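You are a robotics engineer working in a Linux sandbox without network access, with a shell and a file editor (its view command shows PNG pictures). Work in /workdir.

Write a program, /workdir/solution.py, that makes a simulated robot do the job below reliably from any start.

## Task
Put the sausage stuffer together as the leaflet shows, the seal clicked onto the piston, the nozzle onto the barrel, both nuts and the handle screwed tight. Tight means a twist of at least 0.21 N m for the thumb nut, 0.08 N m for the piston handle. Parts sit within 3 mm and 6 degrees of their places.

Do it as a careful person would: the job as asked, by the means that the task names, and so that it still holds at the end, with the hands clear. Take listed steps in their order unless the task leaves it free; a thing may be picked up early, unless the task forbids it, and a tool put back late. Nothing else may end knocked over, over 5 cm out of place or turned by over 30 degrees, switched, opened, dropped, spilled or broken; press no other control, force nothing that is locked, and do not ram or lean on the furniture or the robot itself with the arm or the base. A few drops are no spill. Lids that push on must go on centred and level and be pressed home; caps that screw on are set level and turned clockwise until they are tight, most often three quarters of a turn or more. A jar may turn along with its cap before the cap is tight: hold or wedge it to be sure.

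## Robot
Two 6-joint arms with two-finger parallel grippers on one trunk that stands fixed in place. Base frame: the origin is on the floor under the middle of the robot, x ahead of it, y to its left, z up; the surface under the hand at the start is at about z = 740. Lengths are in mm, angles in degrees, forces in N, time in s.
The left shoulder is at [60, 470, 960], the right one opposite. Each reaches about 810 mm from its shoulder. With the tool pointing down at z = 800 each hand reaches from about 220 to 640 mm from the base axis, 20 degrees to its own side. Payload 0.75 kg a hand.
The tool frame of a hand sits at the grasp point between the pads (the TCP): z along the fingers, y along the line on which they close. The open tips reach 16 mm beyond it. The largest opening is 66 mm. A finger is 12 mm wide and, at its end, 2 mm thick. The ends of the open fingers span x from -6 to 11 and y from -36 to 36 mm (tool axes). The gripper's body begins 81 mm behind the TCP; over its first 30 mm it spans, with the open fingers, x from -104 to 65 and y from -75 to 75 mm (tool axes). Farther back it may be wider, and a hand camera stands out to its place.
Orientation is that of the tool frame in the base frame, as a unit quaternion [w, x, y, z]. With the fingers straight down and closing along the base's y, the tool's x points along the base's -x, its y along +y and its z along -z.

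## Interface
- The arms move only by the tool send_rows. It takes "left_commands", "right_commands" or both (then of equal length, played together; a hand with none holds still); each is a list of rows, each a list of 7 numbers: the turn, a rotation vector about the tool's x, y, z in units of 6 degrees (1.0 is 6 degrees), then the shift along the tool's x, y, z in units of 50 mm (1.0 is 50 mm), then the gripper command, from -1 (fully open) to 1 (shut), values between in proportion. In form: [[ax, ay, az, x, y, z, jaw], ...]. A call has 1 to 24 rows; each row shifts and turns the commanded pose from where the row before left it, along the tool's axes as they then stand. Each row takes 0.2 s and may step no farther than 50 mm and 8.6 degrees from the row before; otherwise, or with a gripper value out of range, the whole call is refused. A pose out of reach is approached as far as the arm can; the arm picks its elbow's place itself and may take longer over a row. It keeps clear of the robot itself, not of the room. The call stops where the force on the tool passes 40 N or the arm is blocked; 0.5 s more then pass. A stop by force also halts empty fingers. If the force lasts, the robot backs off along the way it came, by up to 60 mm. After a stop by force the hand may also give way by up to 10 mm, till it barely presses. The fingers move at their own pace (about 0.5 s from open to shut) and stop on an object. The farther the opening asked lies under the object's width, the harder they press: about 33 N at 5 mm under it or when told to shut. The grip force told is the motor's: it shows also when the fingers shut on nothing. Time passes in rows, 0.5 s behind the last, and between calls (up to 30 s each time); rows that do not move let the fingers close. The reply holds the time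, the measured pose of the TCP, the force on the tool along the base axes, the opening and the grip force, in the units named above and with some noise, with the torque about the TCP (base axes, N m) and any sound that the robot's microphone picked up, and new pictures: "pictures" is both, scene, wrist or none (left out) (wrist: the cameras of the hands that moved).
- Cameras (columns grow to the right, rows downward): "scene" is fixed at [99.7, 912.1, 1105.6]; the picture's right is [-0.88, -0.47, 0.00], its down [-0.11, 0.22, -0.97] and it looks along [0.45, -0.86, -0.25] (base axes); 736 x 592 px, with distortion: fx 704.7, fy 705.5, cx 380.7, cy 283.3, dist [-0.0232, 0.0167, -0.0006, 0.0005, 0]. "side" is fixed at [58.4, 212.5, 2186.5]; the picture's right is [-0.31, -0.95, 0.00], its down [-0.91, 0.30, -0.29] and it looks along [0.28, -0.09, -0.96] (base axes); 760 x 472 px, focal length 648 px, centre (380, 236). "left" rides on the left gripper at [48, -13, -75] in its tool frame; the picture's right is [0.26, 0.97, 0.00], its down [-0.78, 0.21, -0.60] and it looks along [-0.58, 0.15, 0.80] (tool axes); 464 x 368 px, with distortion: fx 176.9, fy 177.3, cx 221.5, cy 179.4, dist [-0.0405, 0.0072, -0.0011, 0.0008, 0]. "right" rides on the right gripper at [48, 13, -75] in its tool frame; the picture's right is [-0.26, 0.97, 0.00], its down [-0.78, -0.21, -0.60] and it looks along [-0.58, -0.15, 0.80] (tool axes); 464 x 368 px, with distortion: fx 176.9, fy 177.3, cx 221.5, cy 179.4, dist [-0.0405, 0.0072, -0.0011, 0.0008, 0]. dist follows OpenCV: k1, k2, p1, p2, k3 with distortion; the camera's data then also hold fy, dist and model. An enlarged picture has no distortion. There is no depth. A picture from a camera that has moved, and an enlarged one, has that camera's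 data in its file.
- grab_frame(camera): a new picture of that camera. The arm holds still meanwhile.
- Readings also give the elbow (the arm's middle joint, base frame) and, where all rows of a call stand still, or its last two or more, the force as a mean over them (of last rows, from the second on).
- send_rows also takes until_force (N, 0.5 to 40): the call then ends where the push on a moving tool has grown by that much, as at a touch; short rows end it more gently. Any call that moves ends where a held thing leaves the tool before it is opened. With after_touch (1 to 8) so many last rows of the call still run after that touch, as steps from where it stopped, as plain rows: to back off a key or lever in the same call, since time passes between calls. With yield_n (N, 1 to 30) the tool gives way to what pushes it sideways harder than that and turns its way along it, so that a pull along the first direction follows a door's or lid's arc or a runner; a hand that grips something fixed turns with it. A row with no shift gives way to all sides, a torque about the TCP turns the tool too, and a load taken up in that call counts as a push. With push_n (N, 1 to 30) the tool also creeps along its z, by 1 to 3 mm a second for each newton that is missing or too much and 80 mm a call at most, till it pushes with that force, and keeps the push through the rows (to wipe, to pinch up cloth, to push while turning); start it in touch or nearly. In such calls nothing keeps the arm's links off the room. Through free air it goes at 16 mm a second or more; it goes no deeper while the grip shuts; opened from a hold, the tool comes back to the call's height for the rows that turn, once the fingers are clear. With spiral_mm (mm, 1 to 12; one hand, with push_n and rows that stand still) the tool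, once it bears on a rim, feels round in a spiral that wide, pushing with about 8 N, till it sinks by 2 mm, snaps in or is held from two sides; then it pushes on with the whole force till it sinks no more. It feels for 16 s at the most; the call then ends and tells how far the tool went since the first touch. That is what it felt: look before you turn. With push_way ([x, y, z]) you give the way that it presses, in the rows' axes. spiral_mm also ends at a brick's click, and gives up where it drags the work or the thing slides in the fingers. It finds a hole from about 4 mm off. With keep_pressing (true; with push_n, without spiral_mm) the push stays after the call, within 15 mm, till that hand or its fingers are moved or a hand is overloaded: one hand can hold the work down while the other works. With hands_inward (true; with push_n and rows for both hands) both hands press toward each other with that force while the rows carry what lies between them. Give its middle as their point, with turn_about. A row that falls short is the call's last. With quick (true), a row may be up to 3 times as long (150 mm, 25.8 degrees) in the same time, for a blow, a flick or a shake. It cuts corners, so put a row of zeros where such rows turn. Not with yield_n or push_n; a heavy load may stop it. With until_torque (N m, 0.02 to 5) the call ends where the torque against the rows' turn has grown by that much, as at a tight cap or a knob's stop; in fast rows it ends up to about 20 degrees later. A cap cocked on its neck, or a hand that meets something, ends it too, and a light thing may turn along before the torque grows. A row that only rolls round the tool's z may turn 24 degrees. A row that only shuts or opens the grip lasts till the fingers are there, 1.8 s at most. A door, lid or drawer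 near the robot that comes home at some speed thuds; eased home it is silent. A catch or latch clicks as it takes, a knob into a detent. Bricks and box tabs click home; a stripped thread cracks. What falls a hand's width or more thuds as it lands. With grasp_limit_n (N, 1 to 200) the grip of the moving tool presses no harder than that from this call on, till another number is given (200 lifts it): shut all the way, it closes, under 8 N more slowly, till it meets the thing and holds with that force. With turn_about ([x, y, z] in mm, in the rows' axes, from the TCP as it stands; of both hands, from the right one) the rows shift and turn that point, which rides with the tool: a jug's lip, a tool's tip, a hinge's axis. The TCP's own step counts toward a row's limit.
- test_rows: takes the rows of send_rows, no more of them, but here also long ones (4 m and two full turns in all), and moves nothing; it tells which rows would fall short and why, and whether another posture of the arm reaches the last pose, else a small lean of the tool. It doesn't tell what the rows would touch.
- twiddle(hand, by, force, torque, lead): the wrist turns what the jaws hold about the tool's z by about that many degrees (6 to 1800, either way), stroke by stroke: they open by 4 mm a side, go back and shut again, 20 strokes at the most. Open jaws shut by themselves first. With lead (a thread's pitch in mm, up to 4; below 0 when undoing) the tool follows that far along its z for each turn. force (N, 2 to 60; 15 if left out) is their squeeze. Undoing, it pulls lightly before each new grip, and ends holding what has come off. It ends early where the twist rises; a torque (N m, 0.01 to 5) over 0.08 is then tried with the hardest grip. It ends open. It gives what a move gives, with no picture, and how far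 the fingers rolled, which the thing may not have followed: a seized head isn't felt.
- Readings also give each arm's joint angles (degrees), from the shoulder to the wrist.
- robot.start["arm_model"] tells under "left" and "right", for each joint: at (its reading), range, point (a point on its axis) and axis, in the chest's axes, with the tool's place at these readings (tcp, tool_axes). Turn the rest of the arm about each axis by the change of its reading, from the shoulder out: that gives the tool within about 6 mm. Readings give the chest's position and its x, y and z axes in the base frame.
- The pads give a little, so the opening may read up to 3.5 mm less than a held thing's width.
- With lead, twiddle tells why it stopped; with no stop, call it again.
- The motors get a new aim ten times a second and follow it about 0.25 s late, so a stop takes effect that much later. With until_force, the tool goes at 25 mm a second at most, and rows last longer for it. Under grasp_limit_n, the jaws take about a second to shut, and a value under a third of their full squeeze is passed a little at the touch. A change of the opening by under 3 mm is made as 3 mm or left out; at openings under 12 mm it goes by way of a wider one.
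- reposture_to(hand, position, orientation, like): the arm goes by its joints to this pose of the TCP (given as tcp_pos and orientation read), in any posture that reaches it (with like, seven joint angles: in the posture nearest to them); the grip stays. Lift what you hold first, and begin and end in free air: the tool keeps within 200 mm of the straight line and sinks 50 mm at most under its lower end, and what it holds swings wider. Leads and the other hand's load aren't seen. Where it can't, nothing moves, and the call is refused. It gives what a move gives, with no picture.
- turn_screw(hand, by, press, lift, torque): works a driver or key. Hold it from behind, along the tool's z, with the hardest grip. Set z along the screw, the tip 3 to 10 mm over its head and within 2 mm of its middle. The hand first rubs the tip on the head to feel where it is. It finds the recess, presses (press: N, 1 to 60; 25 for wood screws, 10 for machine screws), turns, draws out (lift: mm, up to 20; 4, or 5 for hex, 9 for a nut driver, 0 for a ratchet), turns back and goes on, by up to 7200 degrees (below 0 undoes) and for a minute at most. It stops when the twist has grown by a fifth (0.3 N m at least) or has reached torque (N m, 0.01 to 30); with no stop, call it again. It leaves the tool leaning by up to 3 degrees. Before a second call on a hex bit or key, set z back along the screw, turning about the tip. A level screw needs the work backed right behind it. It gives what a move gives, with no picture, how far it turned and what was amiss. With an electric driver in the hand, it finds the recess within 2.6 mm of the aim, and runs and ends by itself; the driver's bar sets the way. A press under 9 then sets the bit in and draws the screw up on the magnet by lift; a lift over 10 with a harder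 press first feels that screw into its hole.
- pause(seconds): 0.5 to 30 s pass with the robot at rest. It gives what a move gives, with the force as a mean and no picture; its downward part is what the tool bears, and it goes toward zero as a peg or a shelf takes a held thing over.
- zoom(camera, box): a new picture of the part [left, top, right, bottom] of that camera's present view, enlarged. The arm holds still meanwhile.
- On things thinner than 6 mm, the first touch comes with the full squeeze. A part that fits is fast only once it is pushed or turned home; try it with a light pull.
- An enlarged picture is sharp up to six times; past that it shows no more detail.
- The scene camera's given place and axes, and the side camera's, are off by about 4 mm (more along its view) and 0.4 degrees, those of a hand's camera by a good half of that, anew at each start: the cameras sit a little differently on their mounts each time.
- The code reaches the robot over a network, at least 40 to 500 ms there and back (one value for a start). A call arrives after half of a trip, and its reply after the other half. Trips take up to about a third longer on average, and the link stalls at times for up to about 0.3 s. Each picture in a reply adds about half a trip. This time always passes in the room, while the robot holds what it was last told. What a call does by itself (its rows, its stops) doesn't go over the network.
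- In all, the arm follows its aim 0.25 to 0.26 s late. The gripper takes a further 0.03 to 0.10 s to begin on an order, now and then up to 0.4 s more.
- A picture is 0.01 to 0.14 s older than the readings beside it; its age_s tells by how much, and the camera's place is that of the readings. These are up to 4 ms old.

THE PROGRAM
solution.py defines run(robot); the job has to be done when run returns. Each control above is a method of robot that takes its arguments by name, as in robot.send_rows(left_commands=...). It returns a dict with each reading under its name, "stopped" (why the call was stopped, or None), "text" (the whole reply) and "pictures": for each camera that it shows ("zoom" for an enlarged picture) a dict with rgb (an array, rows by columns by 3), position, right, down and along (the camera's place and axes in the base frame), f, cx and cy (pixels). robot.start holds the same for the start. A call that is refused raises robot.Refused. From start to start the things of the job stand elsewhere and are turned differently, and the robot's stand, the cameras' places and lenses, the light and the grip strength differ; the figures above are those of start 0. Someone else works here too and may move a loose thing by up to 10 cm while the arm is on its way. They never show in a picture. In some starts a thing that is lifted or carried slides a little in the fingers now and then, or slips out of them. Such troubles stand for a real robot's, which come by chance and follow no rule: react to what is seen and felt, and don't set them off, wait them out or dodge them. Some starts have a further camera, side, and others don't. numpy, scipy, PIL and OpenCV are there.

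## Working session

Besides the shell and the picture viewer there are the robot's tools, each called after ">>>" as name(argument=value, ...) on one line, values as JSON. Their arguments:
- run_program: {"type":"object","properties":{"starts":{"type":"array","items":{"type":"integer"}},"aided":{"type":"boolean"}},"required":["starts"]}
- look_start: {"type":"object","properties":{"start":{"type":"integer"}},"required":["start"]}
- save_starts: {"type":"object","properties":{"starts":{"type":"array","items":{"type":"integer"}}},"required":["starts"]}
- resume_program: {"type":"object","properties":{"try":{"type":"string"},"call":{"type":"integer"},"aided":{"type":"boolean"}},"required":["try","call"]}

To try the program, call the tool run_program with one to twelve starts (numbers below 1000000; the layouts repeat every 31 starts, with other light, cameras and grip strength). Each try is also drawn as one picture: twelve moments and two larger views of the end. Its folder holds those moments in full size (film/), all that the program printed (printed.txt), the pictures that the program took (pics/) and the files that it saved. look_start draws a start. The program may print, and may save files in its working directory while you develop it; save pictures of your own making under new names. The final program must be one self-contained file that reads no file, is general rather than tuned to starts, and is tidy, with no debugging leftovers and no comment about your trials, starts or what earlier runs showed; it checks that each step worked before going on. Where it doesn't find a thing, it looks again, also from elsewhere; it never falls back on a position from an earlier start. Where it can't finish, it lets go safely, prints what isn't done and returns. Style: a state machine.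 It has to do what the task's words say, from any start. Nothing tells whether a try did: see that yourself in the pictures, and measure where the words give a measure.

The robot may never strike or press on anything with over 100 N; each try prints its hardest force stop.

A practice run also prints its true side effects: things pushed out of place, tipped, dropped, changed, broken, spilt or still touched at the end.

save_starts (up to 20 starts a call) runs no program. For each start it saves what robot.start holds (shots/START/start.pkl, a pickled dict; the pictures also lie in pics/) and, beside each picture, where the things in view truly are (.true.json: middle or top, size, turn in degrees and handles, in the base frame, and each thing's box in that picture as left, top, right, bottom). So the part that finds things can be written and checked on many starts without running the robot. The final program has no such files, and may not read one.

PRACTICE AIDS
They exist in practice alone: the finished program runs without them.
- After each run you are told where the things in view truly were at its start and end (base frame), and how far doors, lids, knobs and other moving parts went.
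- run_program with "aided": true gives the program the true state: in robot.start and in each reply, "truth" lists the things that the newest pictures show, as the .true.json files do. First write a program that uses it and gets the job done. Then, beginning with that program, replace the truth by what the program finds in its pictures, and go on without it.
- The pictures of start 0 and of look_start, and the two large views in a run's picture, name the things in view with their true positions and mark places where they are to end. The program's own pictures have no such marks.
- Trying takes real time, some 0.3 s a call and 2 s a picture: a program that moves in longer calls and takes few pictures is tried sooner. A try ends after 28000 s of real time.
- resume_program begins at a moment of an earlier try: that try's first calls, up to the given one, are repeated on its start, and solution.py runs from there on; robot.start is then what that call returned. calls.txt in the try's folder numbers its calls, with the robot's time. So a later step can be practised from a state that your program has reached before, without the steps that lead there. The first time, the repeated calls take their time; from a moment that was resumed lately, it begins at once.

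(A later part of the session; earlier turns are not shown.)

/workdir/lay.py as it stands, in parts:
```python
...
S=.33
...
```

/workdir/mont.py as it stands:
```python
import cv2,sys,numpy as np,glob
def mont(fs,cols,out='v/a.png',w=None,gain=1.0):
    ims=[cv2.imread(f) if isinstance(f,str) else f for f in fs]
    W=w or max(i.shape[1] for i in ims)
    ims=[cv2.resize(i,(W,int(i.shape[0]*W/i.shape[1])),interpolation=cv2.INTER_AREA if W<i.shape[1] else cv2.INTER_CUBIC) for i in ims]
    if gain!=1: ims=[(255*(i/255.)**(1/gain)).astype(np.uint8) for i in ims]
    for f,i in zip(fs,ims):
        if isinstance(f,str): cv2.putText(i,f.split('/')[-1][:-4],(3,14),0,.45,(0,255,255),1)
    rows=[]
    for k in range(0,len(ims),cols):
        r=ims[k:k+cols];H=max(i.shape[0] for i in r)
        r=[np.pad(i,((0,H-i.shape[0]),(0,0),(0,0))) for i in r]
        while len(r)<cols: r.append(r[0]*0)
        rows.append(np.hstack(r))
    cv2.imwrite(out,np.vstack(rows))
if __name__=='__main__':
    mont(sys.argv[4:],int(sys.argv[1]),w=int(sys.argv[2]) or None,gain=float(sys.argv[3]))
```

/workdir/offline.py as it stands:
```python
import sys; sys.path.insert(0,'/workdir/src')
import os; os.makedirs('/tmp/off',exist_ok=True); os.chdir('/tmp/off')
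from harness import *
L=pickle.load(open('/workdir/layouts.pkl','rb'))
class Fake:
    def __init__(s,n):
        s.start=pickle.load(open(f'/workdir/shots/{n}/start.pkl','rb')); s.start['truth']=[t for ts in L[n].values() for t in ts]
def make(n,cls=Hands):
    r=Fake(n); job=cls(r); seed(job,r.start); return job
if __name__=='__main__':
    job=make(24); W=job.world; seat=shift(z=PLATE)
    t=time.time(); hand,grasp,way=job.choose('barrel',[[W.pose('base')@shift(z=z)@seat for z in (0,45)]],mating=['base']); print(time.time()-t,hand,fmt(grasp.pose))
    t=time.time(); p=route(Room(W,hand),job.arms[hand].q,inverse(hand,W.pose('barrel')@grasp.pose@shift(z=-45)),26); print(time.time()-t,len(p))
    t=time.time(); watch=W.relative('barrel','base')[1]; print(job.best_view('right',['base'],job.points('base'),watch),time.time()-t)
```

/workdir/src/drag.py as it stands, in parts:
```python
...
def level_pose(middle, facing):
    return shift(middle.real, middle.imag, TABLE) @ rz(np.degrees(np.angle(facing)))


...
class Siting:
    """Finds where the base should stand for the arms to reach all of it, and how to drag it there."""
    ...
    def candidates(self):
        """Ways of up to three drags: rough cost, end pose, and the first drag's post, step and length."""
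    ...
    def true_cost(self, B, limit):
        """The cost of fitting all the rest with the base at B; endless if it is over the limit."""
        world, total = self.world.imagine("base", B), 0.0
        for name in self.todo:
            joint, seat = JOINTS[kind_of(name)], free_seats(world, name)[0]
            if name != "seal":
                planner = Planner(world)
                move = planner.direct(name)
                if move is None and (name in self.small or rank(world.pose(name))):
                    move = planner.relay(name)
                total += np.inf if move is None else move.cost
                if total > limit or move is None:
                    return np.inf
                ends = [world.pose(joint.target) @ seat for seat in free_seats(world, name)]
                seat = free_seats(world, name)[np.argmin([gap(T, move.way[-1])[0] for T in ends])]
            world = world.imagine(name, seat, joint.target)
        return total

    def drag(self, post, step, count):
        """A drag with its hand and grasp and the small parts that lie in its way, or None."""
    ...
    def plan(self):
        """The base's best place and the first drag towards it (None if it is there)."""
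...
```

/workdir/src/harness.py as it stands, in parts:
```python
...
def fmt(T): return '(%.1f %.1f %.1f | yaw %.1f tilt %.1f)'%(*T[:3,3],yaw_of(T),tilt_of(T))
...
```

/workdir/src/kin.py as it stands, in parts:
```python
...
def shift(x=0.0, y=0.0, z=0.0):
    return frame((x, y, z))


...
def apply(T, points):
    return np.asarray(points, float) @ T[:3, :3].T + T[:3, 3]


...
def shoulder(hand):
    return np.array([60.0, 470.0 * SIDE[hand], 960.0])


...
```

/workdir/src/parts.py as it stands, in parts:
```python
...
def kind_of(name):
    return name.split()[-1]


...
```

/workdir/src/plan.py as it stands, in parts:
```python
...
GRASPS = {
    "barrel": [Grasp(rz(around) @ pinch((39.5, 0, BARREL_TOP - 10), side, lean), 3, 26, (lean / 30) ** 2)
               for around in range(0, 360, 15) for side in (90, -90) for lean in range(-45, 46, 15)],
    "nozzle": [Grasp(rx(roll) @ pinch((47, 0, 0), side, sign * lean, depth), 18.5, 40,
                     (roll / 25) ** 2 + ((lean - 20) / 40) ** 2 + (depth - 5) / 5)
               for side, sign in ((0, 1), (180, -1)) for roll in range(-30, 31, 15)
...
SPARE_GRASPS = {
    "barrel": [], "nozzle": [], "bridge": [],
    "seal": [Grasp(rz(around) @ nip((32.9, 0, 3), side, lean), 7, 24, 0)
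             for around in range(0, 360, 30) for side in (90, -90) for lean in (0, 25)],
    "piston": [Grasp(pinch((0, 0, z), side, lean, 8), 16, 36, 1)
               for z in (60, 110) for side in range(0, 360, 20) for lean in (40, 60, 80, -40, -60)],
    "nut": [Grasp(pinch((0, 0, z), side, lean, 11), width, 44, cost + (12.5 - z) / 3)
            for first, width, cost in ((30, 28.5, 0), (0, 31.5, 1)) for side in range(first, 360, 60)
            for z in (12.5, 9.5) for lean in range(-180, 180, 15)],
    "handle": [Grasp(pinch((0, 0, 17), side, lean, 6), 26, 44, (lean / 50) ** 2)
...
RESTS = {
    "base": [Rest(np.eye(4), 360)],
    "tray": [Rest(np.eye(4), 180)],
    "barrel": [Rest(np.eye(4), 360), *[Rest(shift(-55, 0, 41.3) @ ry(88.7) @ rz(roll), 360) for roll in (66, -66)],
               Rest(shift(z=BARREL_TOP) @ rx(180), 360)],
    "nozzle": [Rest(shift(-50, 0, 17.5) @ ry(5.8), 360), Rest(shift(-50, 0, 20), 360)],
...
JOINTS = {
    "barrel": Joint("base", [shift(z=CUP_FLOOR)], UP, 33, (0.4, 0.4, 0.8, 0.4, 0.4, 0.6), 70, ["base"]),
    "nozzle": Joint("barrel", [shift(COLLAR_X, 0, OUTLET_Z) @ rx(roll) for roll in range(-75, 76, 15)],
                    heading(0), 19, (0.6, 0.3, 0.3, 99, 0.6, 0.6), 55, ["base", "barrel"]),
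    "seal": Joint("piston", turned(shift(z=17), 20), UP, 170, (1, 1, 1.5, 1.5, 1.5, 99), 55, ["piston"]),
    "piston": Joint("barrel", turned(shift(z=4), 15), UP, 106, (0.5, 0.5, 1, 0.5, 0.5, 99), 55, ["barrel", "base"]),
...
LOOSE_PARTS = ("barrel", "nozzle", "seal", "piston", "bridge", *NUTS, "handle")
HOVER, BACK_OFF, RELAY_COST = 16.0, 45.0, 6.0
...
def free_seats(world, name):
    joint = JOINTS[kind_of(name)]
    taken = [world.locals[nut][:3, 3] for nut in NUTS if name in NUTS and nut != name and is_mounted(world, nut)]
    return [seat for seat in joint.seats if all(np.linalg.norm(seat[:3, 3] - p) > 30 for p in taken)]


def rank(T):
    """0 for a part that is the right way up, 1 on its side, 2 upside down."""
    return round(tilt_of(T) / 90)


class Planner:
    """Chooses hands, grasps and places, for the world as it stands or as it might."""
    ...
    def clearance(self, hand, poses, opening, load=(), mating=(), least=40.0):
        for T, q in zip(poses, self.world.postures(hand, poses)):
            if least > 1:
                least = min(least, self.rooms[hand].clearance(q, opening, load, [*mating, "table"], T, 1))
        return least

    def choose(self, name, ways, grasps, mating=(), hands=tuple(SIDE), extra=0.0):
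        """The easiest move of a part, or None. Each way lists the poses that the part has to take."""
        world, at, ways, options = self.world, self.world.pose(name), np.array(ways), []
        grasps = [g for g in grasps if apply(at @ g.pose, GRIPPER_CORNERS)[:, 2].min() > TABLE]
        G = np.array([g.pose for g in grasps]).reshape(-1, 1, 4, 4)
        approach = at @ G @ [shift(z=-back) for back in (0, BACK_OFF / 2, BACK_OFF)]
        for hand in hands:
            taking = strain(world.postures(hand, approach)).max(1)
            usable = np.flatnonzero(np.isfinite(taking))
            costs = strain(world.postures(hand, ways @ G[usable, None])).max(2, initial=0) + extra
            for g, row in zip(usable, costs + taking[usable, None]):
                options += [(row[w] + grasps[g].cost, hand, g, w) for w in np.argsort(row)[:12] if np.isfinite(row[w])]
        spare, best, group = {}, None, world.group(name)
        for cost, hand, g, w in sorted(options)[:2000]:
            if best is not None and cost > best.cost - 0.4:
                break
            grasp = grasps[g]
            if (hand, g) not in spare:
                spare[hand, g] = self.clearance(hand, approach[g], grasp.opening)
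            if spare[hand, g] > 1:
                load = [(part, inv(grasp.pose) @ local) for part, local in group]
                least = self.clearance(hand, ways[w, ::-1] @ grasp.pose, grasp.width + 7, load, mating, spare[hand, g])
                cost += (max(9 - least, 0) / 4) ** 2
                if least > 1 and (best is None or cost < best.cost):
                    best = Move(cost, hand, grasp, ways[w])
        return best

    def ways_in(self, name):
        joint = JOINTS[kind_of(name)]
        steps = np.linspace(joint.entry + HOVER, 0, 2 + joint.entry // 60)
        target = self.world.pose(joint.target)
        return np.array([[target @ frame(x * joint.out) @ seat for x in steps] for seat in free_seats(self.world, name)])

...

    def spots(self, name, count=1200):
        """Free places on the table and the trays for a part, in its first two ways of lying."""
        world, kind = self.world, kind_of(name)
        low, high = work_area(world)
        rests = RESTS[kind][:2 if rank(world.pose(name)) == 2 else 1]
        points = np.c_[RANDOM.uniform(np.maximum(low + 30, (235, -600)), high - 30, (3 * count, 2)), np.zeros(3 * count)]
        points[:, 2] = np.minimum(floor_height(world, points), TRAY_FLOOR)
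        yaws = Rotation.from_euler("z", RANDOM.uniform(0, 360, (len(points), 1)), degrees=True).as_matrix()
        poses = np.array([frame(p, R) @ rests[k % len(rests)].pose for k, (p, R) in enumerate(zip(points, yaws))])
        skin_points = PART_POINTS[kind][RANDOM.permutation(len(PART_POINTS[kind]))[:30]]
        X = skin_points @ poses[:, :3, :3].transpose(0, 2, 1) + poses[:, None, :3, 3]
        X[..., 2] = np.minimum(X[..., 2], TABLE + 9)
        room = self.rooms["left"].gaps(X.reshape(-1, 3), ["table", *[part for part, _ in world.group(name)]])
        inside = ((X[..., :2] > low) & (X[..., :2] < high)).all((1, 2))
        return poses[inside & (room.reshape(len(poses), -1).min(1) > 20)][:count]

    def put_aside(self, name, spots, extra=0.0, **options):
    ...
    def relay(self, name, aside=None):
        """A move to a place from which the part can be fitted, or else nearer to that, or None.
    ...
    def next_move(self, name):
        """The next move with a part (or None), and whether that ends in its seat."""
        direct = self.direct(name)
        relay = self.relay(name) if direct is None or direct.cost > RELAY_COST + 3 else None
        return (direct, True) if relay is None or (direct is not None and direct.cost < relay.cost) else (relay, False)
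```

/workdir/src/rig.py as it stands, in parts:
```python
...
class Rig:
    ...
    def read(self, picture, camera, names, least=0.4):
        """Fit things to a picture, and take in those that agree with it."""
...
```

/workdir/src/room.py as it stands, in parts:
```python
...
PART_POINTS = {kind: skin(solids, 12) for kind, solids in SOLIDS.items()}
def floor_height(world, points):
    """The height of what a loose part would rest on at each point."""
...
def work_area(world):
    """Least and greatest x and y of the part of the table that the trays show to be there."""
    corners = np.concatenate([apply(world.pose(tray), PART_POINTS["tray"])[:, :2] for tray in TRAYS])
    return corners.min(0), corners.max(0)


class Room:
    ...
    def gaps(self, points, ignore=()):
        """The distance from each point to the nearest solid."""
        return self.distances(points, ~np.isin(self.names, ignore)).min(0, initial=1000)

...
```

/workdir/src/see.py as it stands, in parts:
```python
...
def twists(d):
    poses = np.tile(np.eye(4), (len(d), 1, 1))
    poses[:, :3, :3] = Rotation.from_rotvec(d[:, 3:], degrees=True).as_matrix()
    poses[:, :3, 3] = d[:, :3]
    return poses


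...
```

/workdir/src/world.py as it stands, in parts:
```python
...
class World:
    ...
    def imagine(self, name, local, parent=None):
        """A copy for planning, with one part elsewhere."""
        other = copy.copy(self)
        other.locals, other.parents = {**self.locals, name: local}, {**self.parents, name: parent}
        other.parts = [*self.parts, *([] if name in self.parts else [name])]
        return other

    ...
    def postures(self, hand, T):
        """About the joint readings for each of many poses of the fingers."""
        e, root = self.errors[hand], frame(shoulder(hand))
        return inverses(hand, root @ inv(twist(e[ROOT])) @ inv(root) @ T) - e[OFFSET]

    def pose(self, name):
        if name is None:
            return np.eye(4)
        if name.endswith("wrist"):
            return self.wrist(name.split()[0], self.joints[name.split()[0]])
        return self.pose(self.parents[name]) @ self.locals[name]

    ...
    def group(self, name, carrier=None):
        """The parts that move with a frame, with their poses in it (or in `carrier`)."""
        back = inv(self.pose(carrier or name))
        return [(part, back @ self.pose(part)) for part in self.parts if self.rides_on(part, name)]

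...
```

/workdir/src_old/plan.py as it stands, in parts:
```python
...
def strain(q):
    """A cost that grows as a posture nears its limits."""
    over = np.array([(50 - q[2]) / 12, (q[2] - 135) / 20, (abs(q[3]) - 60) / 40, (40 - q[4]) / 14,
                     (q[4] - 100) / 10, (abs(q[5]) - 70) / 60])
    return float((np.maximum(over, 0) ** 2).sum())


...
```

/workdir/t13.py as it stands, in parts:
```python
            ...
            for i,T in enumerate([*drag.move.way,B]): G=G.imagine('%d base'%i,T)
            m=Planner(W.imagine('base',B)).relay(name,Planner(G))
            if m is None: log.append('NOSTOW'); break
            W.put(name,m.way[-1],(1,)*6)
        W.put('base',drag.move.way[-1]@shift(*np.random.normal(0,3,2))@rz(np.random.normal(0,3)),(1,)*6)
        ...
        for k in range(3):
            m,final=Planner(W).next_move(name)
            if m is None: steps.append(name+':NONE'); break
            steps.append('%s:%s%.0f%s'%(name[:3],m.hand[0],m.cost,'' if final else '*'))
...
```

```bash
cd /workdir && python - <<'EOF'
s=open('src/plan.py').read()
a=s.index('    def spots(self')
s=s[:a]+'''    def spots(self, name, count=4000):
        """Free places on the table and the trays for a part, in its first two ways of lying."""
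        world, kind, scatter = self.world, kind_of(name), np.random.default_rng(0)
        low, high = work_area(world)
        rests = np.array([rest.pose for rest in RESTS[kind][:2 if rank(world.pose(name)) == 2 else 1]])
        places = twists(scatter.uniform((max(low[0], 215), low[1], 0, 0, 0, -180), (*high, 0, 0, 0, 180), (count, 6)))
        places[:, 2, 3] = np.minimum(floor_height(world, places[:, :3, 3]), TRAY_FLOOR)
        poses = places @ rests[np.arange(count) % len(rests)]
        X = scatter.permutation(PART_POINTS[kind])[:30] @ poses[:, :3, :3].transpose(0, 2, 1) + poses[:, None, :3, 3]
        X[..., 2] = np.minimum(X[..., 2], TABLE + 9)
        room = self.rooms["left"].gaps(X.reshape(-1, 3), ["table", *[part for part, _ in world.group(name)]])
        inside = ((X[..., :2] > low + 5) & (X[..., :2] < high)).all((1, 2))
        return poses[inside & (room.reshape(count, -1).min(1) > 18)]

    def put_aside(self, name, spots, extra, grasps=None, hands=tuple(SIDE)):
        """The easiest move of a part to one of the spots, each with an extra cost."""
        order = np.argsort(extra)[:250]
        ways = np.stack([shift(z=30) @ spots[order], spots[order]], 1)
        grasps = grasps or GRASPS[kind_of(name)] + SPARE_GRASPS[kind_of(name)]
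        return self.choose(name, ways, grasps, hands=hands, extra=extra[order])

    def prospects(self, name, poses):
        """For each pose of a part: about how hard it is to fit from there, and how remote it is otherwise."""
        world, grasps = self.world, GRASPS[kind_of(name)]
        G, onward, remote = np.array([g.pose for g in grasps]), [], []
        ranks = np.array([rank(T) for T in poses])
        for hand in SIDE:
            giving = strain(world.postures(hand, self.ways_in(name) @ G[:, None, None])).max(2).min(1)
            giving += [g.cost for g in grasps]
            best = np.argsort(giving)[:24]
            onward.append((strain(world.postures(hand, poses[:, None] @ G[best])) + giving[best]).min(1))
            remote.append(giving.min() + np.maximum(np.linalg.norm(poses[:, :3, 3] - shoulder(hand), axis=1), 450) / 15)
        return np.where(ranks == 0, np.min(onward, 0), np.inf), np.min(remote, 0) + 30 * ranks

    def moves(self, name, relays=3, aside=None):
        """The moves that bring a part into its seat, by way of other places if need be; none if there is no way.
        With `aside`, the planner of the world in which the first move is made, that one is to another place."""
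        direct = None if aside else self.direct(name)
        found = [[direct]] if direct else []
        if relays and (not direct or direct.cost > RELAY_COST + 4):
            spots = (aside or self).spots(name)
            onward, remote = self.prospects(name, np.r_[spots, [self.world.pose(name)]])
            nearer = np.where((remote < remote[-1] - 4) | bool(aside), remote, np.inf)
            for extra, further in [(onward[:-1], 0)] * 4 + [(nearer[:-1], relays - 1)] * 2 * (not direct and relays > 1):
                move = (aside or self).put_aside(name, spots, extra)
                if move:
                    off = np.linalg.norm(spots - move.way[-1], axis=(1, 2))
                    rest = Planner(self.world.imagine(name, move.way[-1])).moves(name, further)
                    if rest:
                        found.append([move._replace(cost=move.cost - extra[off.argmin()] + RELAY_COST), *rest])
                        break
                    extra[off < 30] = np.inf
                else:
                    extra[:] = np.inf
        return min(found, key=lambda moves: sum(move.cost for move in moves), default=[])
'''
s=s.replace('''for z in (12.5, 9.5) for lean''','''for z in (15, 12.5, 9.5) for lean''').replace("cost + (12.5 - z) / 3","cost + abs(12.5 - z) / 3")
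s=s.replace('''        world, at, ways, options = self.world, self.world.pose(name), np.array(ways), []
''','''        world, at, ways, options = self.world, self.world.pose(name), np.array(ways), []
        if not len(ways):
            return None
''')
s=s.replace("order = np.argsort(extra)[:250]","order = np.argsort(extra)[:min(250, np.isfinite(extra).sum())]")
open('src/plan.py','w').write(s)
s=open('src/drag.py').read()
a=s.index("                planner = Planner(world)"); b=s.index("                ends = [")
s=s[:a]+'''                moves = Planner(world).moves(name, 3 if name in self.small or rank(world.pose(name)) else 0)
                total += sum(move.cost for move in moves)
                if total > limit or not moves:
                    return np.inf
'''+s[b:].replace("move.way[-1])[0] for T in ends","moves[-1].way[-1])[0] for T in ends")
open('src/drag.py','w').write(s)
s=open('t13.py').read()
s=s.replace('''m=Planner(W.imagine('base',B)).relay(name,Planner(G))
            if m is None: log.append('NOSTOW'); break
            W.put(name,m.way[-1],(1,)*6)''','''m=Planner(W.imagine('base',B)).moves(name,3,Planner(G))
            if not m: log.append('NOSTOW'); break
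            W.put(name,m[0].way[-1],(1,)*6)''')
s=s.replace('''m,final=Planner(W).next_move(name)
            if m is None: steps.append(name+':NONE'); break''','''m=Planner(W).moves(name)
            if not m: steps.append(name+':NONE'); break
            final=len(m)==1; m=m[0]''')
open('t13.py','w').write(s)
EOF
python t13.py 29 29 16 16 30 30 & python t13.py 19 22 9 17 3 18 24 25 28 2; wait
```

```text
29 t 6 inf | bar:l8* bar:r0 nozzle:NONE sea:r3 pis:r0 bri:r0 fir:l8* fir:r2 sec:r5 han:r1
19 t 6 25 l+75 x8  19 | bar:l0 noz:l2 sea:r3 pis:r3 bri:r5 fir:l2 sec:r6* sec:l2 han:l1
29 t 5 inf | bar:l8* bar:r0 nozzle:NONE sea:r3 pis:r0 bri:r0 fir:l8* fir:r2 sec:r5 han:r1
22 t 10 25 r-75 x11  20 l+75 x5  18 l+75 x6  14 r+75 x4  9 | bar:l0 noz:l2 sea:r3 pis:r0 bri:r0 fir:l3 sec:r3 han:r1
9 t 7 25 l+75 x12  19 l-75 x8  14 | bar:l0 noz:l0 sea:r3 pis:r0 bri:r0 fir:l6 sec:r3 han:r3
17 t 15 30 l+75 x11  23 | bar:l0 noz:l1 sea:r3 pis:r0 bri:r1 fir:l8* fir:l2 sec:r4 han:r8* han:r0
16 t 36 46 r-75 x10  40 r-75 x5  41 r-75 x2  36 l-75 x7  29 | bar:l0 noz:l4 sea:r3 pis:r3 bri:r7 fir:l2 sec:r6* sec:l2 han:r6* han:l0
3 t 16 23 r+75 x10  18 r+75 x7  13 | bar:l1 noz:l0 sea:r3 pis:r0 bri:r0 fir:l7* fir:r2 sec:r2 han:r1
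16 t 30 46 r-75 x10  49 l+75 x5 ['second nut'] NOSTOW 45 l+75 x5 ['second nut'] NOSTOW 33 r-75 x8  27 | bar:l0 noz:l4 sea:r3 pis:r3 bri:r5 fir:l2 sec:r6* sec:l2 han:r6* han:l0
18 t 26 28 l-75 x5  27 l-75 x4  26 l+75 x8  20 | bar:l0 noz:l0 sea:r3 pis:r1 bri:r3 fir:l2 sec:r6* sec:l2 han:r6* han:l0
24 t 13 23 l-75 x2  23 | bar:l0 noz:l2 sea:r3 pis:r0 bri:r1 fir:l3 sec:r6* sec:r2 han:r8* han:r2
30 t 24 47 l-75 x4  53 l+75 x8  33 l+75 x5  24 | bar:l0 noz:l2 sea:r3 pis:r1 bri:r4 fir:l7* fir:l2 sec:r2 han:r8* han:l0
25 t 11 22 l+75 x5  17 | bar:l0 noz:l0 sea:r3 pis:r0 bri:r1 fir:l4 sec:r8* sec:r2 han:r2
28 t 9 25 l-75 x9  20 | bar:l0 noz:l1 sea:r3 pis:r1 bri:r2 fir:l5 sec:r3 han:l8* han:l0
2 t 6 21 l-75 x5  16 | bar:l0 noz:l1 sea:r3 pis:r0 bri:r1 fir:l5 sec:r7 han:r1
30 t 20 47 l-75 x4  43 l+75 x6  33 l+75 x8  26 | bar:l0 noz:l2 sea:r3 pis:r1 bri:r4 fir:l7* fir:l2 sec:r2 han:r9* han:l1
```

```bash
cd /workdir && python - <<'EOF'
s=open('src/plan.py').read()
s=s.replace('''    def moves(self, name, relays=3, aside=None):
        """The moves that bring a part into its seat, by way of other places if need be; none if there is no way.
        With `aside`, the planner of the world in which the first move is made, that one is to another place."""
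''','''    def moves(self, name, relays=3, aside=None, spots=None):
        """The moves that bring a part into its seat, by way of other places if need be; none if there is no way.
        With `aside`, the planner of the world in which the first move is made, that one is to one of `spots`."""
''').replace('''            spots = (aside or self).spots(name)
''','''            spots = self.spots(name) if spots is None else spots
''')
open('src/plan.py','w').write(s)
s=open('t13.py').read()
s=s.replace("moves(name,3,Planner(G))","moves(name,3,Planner(W),Planner(G).spots(name))")
open('t13.py','w').write(s)
EOF
cat > t14.py <<'EOF'
from offline import *
job=make(29); W=job.world; S=Siting(W)
rough,spent,middle,facing,first=S.candidates()
for k in np.argsort(rough)[:60:6]:
    B=level_pose(middle[k],facing[k]); w=W.imagine('base',B); out=[]
    for name in LOOSE_PARTS:
        m=Planner(w).moves(name); out.append((name[:3],[(x.hand[0],round(x.cost)) for x in m]))
        w=w.imagine(name,free_seats(w,name)[0],JOINTS[kind_of(name)].target)
    print(round(rough[k]),fmt(B),out)
EOF
python t14.py
```

```text
19 (423.6 -126.5 740.0 | yaw 80.2 tilt 0.0) [('bar', [('l', 6)]), ('noz', [('l', 0)]), ('sea', [('r', 3)]), ('pis', [('r', 0)]), ('bri', [('r', 0)]), ('fir', []), ('sec', [('r', 2)]), ('han', [('r', 1)])]
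21 (442.4 -133.8 740.0 | yaw 64.1 tilt 0.0) [('bar', [('l', 9)]), ('noz', [('l', 1)]), ('sea', [('r', 3)]), ('pis', [('r', 0)]), ('bri', [('r', 0)]), ('fir', []), ('sec', [('r', 2)]), ('han', [('r', 1)])]
22 (438.0 -134.2 740.0 | yaw 87.7 tilt 0.0) [('bar', [('l', 6)]), ('noz', [('l', 0)]), ('sea', [('r', 3)]), ('pis', [('r', 0)]), ('bri', [('r', 0)]), ('fir', []), ('sec', [('r', 3)]), ('han', [('r', 1)])]
22 (429.5 -152.7 740.0 | yaw 65.1 tilt 0.0) [('bar', [('l', 6), ('r', 4)]), ('noz', [('l', 1)]), ('sea', [('r', 3)]), ('pis', [('r', 0)]), ('bri', [('r', 0)]), ('fir', []), ('sec', [('r', 2)]), ('han', [('r', 1)])]
23 (436.7 -138.9 740.0 | yaw 92.5 tilt 0.0) [('bar', [('l', 6)]), ('noz', [('l', 0)]), ('sea', [('r', 3)]), ('pis', [('r', 0)]), ('bri', [('r', 0)]), ('fir', []), ('sec', [('r', 3)]), ('han', [('r', 1)])]
23 (451.8 -140.8 740.0 | yaw 64.0 tilt 0.0) [('bar', [('l', 6), ('r', 14), ('r', 0)]), ('noz', [('l', 0)]), ('sea', [('r', 3)]), ('pis', [('r', 0)]), ('bri', [('r', 0)]), ('fir', []), ('sec', [('r', 2)]), ('han', [('r', 1)])]
24 (424.5 -126.0 740.0 | yaw 69.2 tilt 0.0) [('bar', [('l', 6)]), ('noz', [('l', 0)]), ('sea', [('r', 3)]), ('pis', [('r', 0)]), ('bri', [('r', 0)]), ('fir', []), ('sec', [('r', 2)]), ('han', [('r', 1)])]
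24 (426.7 -134.3 740.0 | yaw 86.6 tilt 0.0) [('bar', [('l', 6)]), ('noz', [('l', 0)]), ('sea', [('r', 3)]), ('pis', [('r', 0)]), ('bri', [('r', 0)]), ('fir', []), ('sec', [('r', 2)]), ('han', [('r', 1)])]
24 (434.8 -160.1 740.0 | yaw 67.1 tilt 0.0) [('bar', [('l', 6), ('r', 5)]), ('noz', [('l', 0)]), ('sea', [('r', 3)]), ('pis', [('r', 0)]), ('bri', [('r', 0)]), ('fir', []), ('sec', [('r', 2)]), ('han', [('r', 1)])]
24 (428.8 -165.0 740.0 | yaw 66.3 tilt 0.0) [('bar', [('l', 6), ('r', 5)]), ('noz', [('l', 0)]), ('sea', [('r', 3)]), ('pis', [('r', 0)]), ('bri', [('r', 0)]), ('fir', []), ('sec', [('r', 2)]), ('han', [('r', 1)])]
```

```bash
cd /workdir && cat > t14.py <<'EOF'
from offline import *
job=make(29); W=job.world
w=W.imagine('base',shift(423.6,-126.5,740)@rz(80.2))
for name in LOOSE_PARTS[:5]: w=w.imagine(name,free_seats(w,name)[0],JOINTS[kind_of(name)].target)
P=Planner(w); name='first nut'; spots=P.spots(name); on,rem=P.prospects(name,np.r_[spots,[w.pose(name)]])
print(len(spots),np.isfinite(on).sum(),rem[-1],rem.min())
for k in np.argsort(on)[:250:25]: print(on[k],fmt(spots[k]))
G=GRASPS['nut']+SPARE_GRASPS['nut']; at=w.pose(name)
for g in G:
    T=at@g.pose
    if apply(T,GRIPPER_CORNERS)[:,2].min()>TABLE and np.isfinite(strain(w.postures('left',T))):
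        c=P.clearance('left',np.array([T,T@shift(z=-45)]),g.opening)
        if c>1: print(fmt(T),round(c,1),np.isfinite(strain(w.postures('left',spots[np.isfinite(on[:-1])]@g.pose))).sum())
EOF
python t14.py
```

```text
1627 924 55.480647276525374 30.0
0.0 (536.7 -303.4 740.0 | yaw -65.4 tilt 0.0)
0.0 (581.2 -450.5 744.0 | yaw -107.5 tilt 0.0)
0.0 (501.9 -394.6 744.0 | yaw -4.8 tilt 0.0)
0.0 (591.7 -455.4 744.0 | yaw 28.9 tilt 0.0)
0.0 (510.4 -450.5 744.0 | yaw -116.7 tilt 0.0)
0.0 (499.1 -272.3 740.0 | yaw -159.1 tilt 0.0)
0.0 (474.4 -259.8 740.0 | yaw 56.0 tilt 0.0)
0.0 (489.3 -413.8 744.0 | yaw -179.0 tilt 0.0)
0.0 (580.0 -537.8 744.0 | yaw 148.3 tilt 0.0)
0.0 (530.4 -464.1 744.0 | yaw -122.0 tilt 0.0)
(384.0 264.0 759.0 | yaw 91.0 tilt 180.0) 6.0 0
(384.0 264.0 759.0 | yaw 91.0 tilt 180.0) 3.2 0
(384.0 264.0 759.0 | yaw -89.0 tilt 180.0) 1.0 0
(384.0 264.0 759.0 | yaw -89.0 tilt 180.0) 1.1 0
(384.2 254.3 759.9 | yaw 91.0 tilt 135.0) 3.1 0
(384.1 256.2 762.2 | yaw 91.0 tilt 150.0) 4.1 0
(384.1 258.5 763.9 | yaw 91.0 tilt 165.0) 4.0 0
(384.0 261.3 765.0 | yaw 91.0 tilt 180.0) 3.4 0
(384.0 264.2 765.3 | yaw 91.0 tilt 165.0) 2.7 0
(383.9 267.2 764.9 | yaw 91.0 tilt 150.0) 4.3 0
(383.9 269.9 763.7 | yaw 91.0 tilt 135.0) 6.3 0
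(384.2 254.3 757.4 | yaw 91.0 tilt 135.0) 1.5 0
(384.1 256.2 759.7 | yaw 91.0 tilt 150.0) 2.6 0
(384.1 258.5 761.4 | yaw 91.0 tilt 165.0) 3.9 0
(384.0 261.3 762.5 | yaw 91.0 tilt 180.0) 3.4 0
(384.0 264.2 762.8 | yaw 91.0 tilt 165.0) 2.4 0
(383.9 267.2 762.4 | yaw 91.0 tilt 150.0) 2.4 0
(383.9 269.9 761.2 | yaw 91.0 tilt 135.0) 4.4 0
(384.1 258.5 758.4 | yaw 91.0 tilt 165.0) 2.6 0
(384.0 261.3 759.5 | yaw 91.0 tilt 180.0) 3.4 0
(384.0 264.2 759.8 | yaw 91.0 tilt 165.0) 2.4 0
(383.9 267.2 759.4 | yaw 91.0 tilt 150.0) 1.1 0
(392.5 259.3 759.9 | yaw 151.0 tilt 135.0) 1.3 0
(381.3 262.4 764.9 | yaw -149.0 tilt 150.0) 1.1 0
(383.8 273.7 759.9 | yaw -89.0 tilt 135.0) 6.2 0
(383.9 271.8 762.2 | yaw -89.0 tilt 150.0) 4.3 0
(383.9 269.5 763.9 | yaw -89.0 tilt 165.0) 3.0 0
(384.0 266.7 765.0 | yaw -89.0 tilt 180.0) 3.8 0
(384.0 263.8 765.3 | yaw -89.0 tilt 165.0) 4.4 0
(384.1 260.8 764.9 | yaw -89.0 tilt 150.0) 4.5 0
(384.1 258.1 763.7 | yaw -89.0 tilt 135.0) 3.4 0
(383.8 273.7 757.4 | yaw -89.0 tilt 135.0) 4.3 0
(383.9 271.8 759.7 | yaw -89.0 tilt 150.0) 2.6 0
(383.9 269.5 761.4 | yaw -89.0 tilt 165.0) 2.8 0
(384.0 266.7 762.5 | yaw -89.0 tilt 180.0) 3.8 0
(384.0 263.8 762.8 | yaw -89.0 tilt 165.0) 4.3 0
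(384.1 260.8 762.4 | yaw -89.0 tilt 150.0) 3.0 0
(384.1 258.1 761.2 | yaw -89.0 tilt 135.0) 3.2 0
(383.9 269.5 758.4 | yaw -89.0 tilt 165.0) 2.8 0
(384.0 266.7 759.5 | yaw -89.0 tilt 180.0) 3.8 0
(384.0 263.8 759.8 | yaw -89.0 tilt 165.0) 3.0 0
(384.1 260.8 759.4 | yaw -89.0 tilt 150.0) 1.1 0
(376.2 263.9 762.2 | yaw 1.0 tilt 150.0) 4.7 0
(378.5 263.9 763.9 | yaw 1.0 tilt 165.0) 4.6 0
(381.3 264.0 765.0 | yaw 1.0 tilt 180.0) 4.6 0
(384.2 264.0 765.3 | yaw 1.0 tilt 165.0) 4.6 0
(378.5 263.9 761.4 | yaw 1.0 tilt 165.0) 2.2 0
(381.3 264.0 762.5 | yaw 1.0 tilt 180.0) 4.6 0
(384.2 264.0 762.8 | yaw 1.0 tilt 165.0) 2.6 0
(393.7 264.2 759.9 | yaw -179.0 tilt 135.0) 2.6 0
(391.8 264.1 762.2 | yaw -179.0 tilt 150.0) 4.6 0
(389.5 264.1 763.9 | yaw -179.0 tilt 165.0) 4.6 0
(386.7 264.0 765.0 | yaw -179.0 tilt 180.0) 4.6 0
(383.8 264.0 765.3 | yaw -179.0 tilt 165.0) 4.6 0
(380.8 263.9 764.9 | yaw -179.0 tilt 150.0) 4.7 0
(389.5 264.1 761.4 | yaw -179.0 tilt 165.0) 2.2 0
(386.7 264.0 762.5 | yaw -179.0 tilt 180.0) 4.6 0
(383.8 264.0 762.8 | yaw -179.0 tilt 165.0) 2.6 0
```

```bash
cd /workdir && cat >> t14.py <<'EOF'
print('---')
ok=np.isfinite(on[:-1]); S=spots[ok]; k=np.argsort(-S[:,1,3])[:5]
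for T in S[k]: print(fmt(T),w.postures('left',T@G[0].pose), w.postures('right',T@G[0].pose))
print(work_area(w)); near=spots[(abs(spots[:,1,3]-10)<40)]; print(near[:,:3,3].round()[:20])
EOF
python t14.py | sed -n '/---/,$p'
```

```text
---
(560.6 -160.6 740.0 | yaw 126.2 tilt 0.0) [51.55   nan   nan   nan   nan   nan] [31.72 65.2  38.69  0.   76.1  55.55]
(558.1 -161.5 740.0 | yaw -104.2 tilt 0.0) [51.74   nan   nan   nan   nan   nan] [ 31.77  64.19  40.75   0.    75.06 -73.98]
(563.1 -162.1 740.0 | yaw 138.3 tilt 0.0) [51.48   nan   nan   nan   nan   nan] [31.47 65.74 37.6   0.   76.65 43.14]
(555.5 -167.3 740.0 | yaw -24.5 tilt 0.0) [52.14   nan   nan   nan   nan   nan] [  31.42   62.37   44.42   -0.     73.21 -154.12]
(564.9 -170.2 740.0 | yaw 146.4 tilt 0.0) [51.74   nan   nan   nan   nan   nan] [30.7  64.67 39.76  0.   75.56 34.33]
(array([ 322.86, -651.12]), array([673.14, 252.  ]))
[[616.  33. 744.]
 [558.  36. 744.]
 [615.  39. 744.]
 [518.  46. 744.]
 [524.  48. 744.]
 [575.  26. 744.]
 [523.  44. 744.]
 [600.  37. 744.]
 [547.  20. 744.]
 [527.  14. 744.]
 [544.  18. 744.]
 [539.  43. 744.]
 [535.  32. 744.]
 [546.  19. 744.]
 [586.  37. 744.]
 [561.  26. 744.]
 [583.  37. 744.]
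 [605.  48. 744.]
 [542.  26. 744.]
 [512.  21. 744.]]
```

```bash
cd /workdir && python - <<'EOF'
s=open('src/plan.py').read()
s=s.replace('''        inside = ((X[..., :2] > low + 5) & (X[..., :2] < high)).all((1, 2))
        return poses[inside & (room.reshape(count, -1).min(1) > 18)]
''','''        inside = ((X[..., :2] > low) & (X[..., :2] < high)).all((1, 2))
        return poses[inside & (room.reshape(count, -1).min(1) > 10)]
''').replace("def spots(self, name, count=4000)","def spots(self, name, count=6000)")
s=s.replace('''        order = np.argsort(extra)[:min(250, np.isfinite(extra).sum())]
''','''        reach = [np.maximum(np.linalg.norm(spots[:, :3, 3] - shoulder(hand), axis=1),
                            np.linalg.norm(self.world.pose(name)[:3, 3] - shoulder(hand))) for hand in hands]
        guess = extra + (np.maximum(np.min(reach, 0) - 630, 0) / 50) ** 2 + 1000 * (np.min(reach, 0) > 790)
        order = np.argsort(guess)[:min(250, np.isfinite(extra).sum())]
''')
open('src/plan.py','w').write(s)
EOF
python t13.py 29 29 16 16 30 30 > /tmp/a.txt & python t13.py 19 22 9 17 3 18 24 25 28 2; wait; cat /tmp/a.txt
```

```text
19 t 5 25 l+75 x8  20 | bar:l0 noz:l2 sea:r3 pis:r3 bri:r5 fir:l2 sec:r6* sec:l2 han:l1
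22 t 7 25 r-75 x10  19 | bar:l0 noz:l2 sea:r3 pis:r1 bri:r2 fir:l3 sec:r4 han:r6* han:l0
9 t 8 25 l+75 x12  20 l-75 x8  15 | bar:l0 noz:l0 sea:r3 pis:r0 bri:r1 fir:l7 sec:r3 han:r3
17 t 17 30 l+75 x11  23 | bar:l0 noz:l1 sea:r3 pis:r0 bri:r1 fir:l8* fir:l2 sec:r4 han:r8* han:r0
3 t 18 23 r+75 x6  18 r+75 x11  13 | bar:l1 noz:l0 sea:r3 pis:r0 bri:r0 fir:l6* fir:r2 sec:r2 han:r1
18 t 27 26 l-75 x6  27 l-75 x3  25 l-75 x9  20 | bar:l0 noz:l2 sea:r3 pis:r1 bri:r2 fir:l2 sec:r3 han:l10* han:l1
24 t 8 22 | bar:l0 noz:l1 sea:r3 pis:r0 bri:r2 fir:l3 sec:r2 han:r12* han:l3
25 t 12 22 l+75 x5  17 | bar:l0 noz:l0 sea:r3 pis:r0 bri:r1 fir:l4 sec:r8* sec:r2 han:r2
28 t 10 25 l-75 x9  19 | bar:l0 noz:l1 sea:r3 pis:r1 bri:r2 fir:l5 sec:r3 han:l8* han:l0
2 t 5 21 l-75 x5  16 | bar:l0 noz:l2 sea:r3 pis:r0 bri:r1 fir:l5 sec:r7 han:r1
29 t 10 27 r+75 x8  22 r-75 x7  17 | bar:l5 noz:l0 sea:r3 pis:r0 bri:r0 fir:l7* fir:r2 sec:r3 han:r1
29 t 10 27 r+75 x8  24 r-75 x7  18 | bar:l6 noz:l0 sea:r3 pis:r0 bri:r0 fir:l7* fir:r2 sec:r3 han:r1
16 t 27 35 l+75 x6  39 l-75 x10  35 | bar:l0 noz:l1 sea:r3 pis:r1 bri:r3 fir:l2 sec:l8* sec:l5 han:r7* han:l7* han:l1
16 t 27 35 l+75 x6  30 l-75 x10  27 | bar:l0 noz:l1 sea:r3 pis:r1 bri:r2 fir:l2 sec:r4 han:r7* han:l8* han:l2
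30 t 21 38 l-75 x3  36 r-75 x7  31 | bar:l0 noz:l4 sea:r3 pis:r0 bri:r2 fir:l7* fir:l2 sec:r2 han:r12* han:l1
30 t 21 38 l-75 x3  37 l+75 x7  32 | bar:l0 noz:l4 sea:r3 pis:r1 bri:r3 fir:l7* fir:l2 sec:r2 han:r12* han:l1
```

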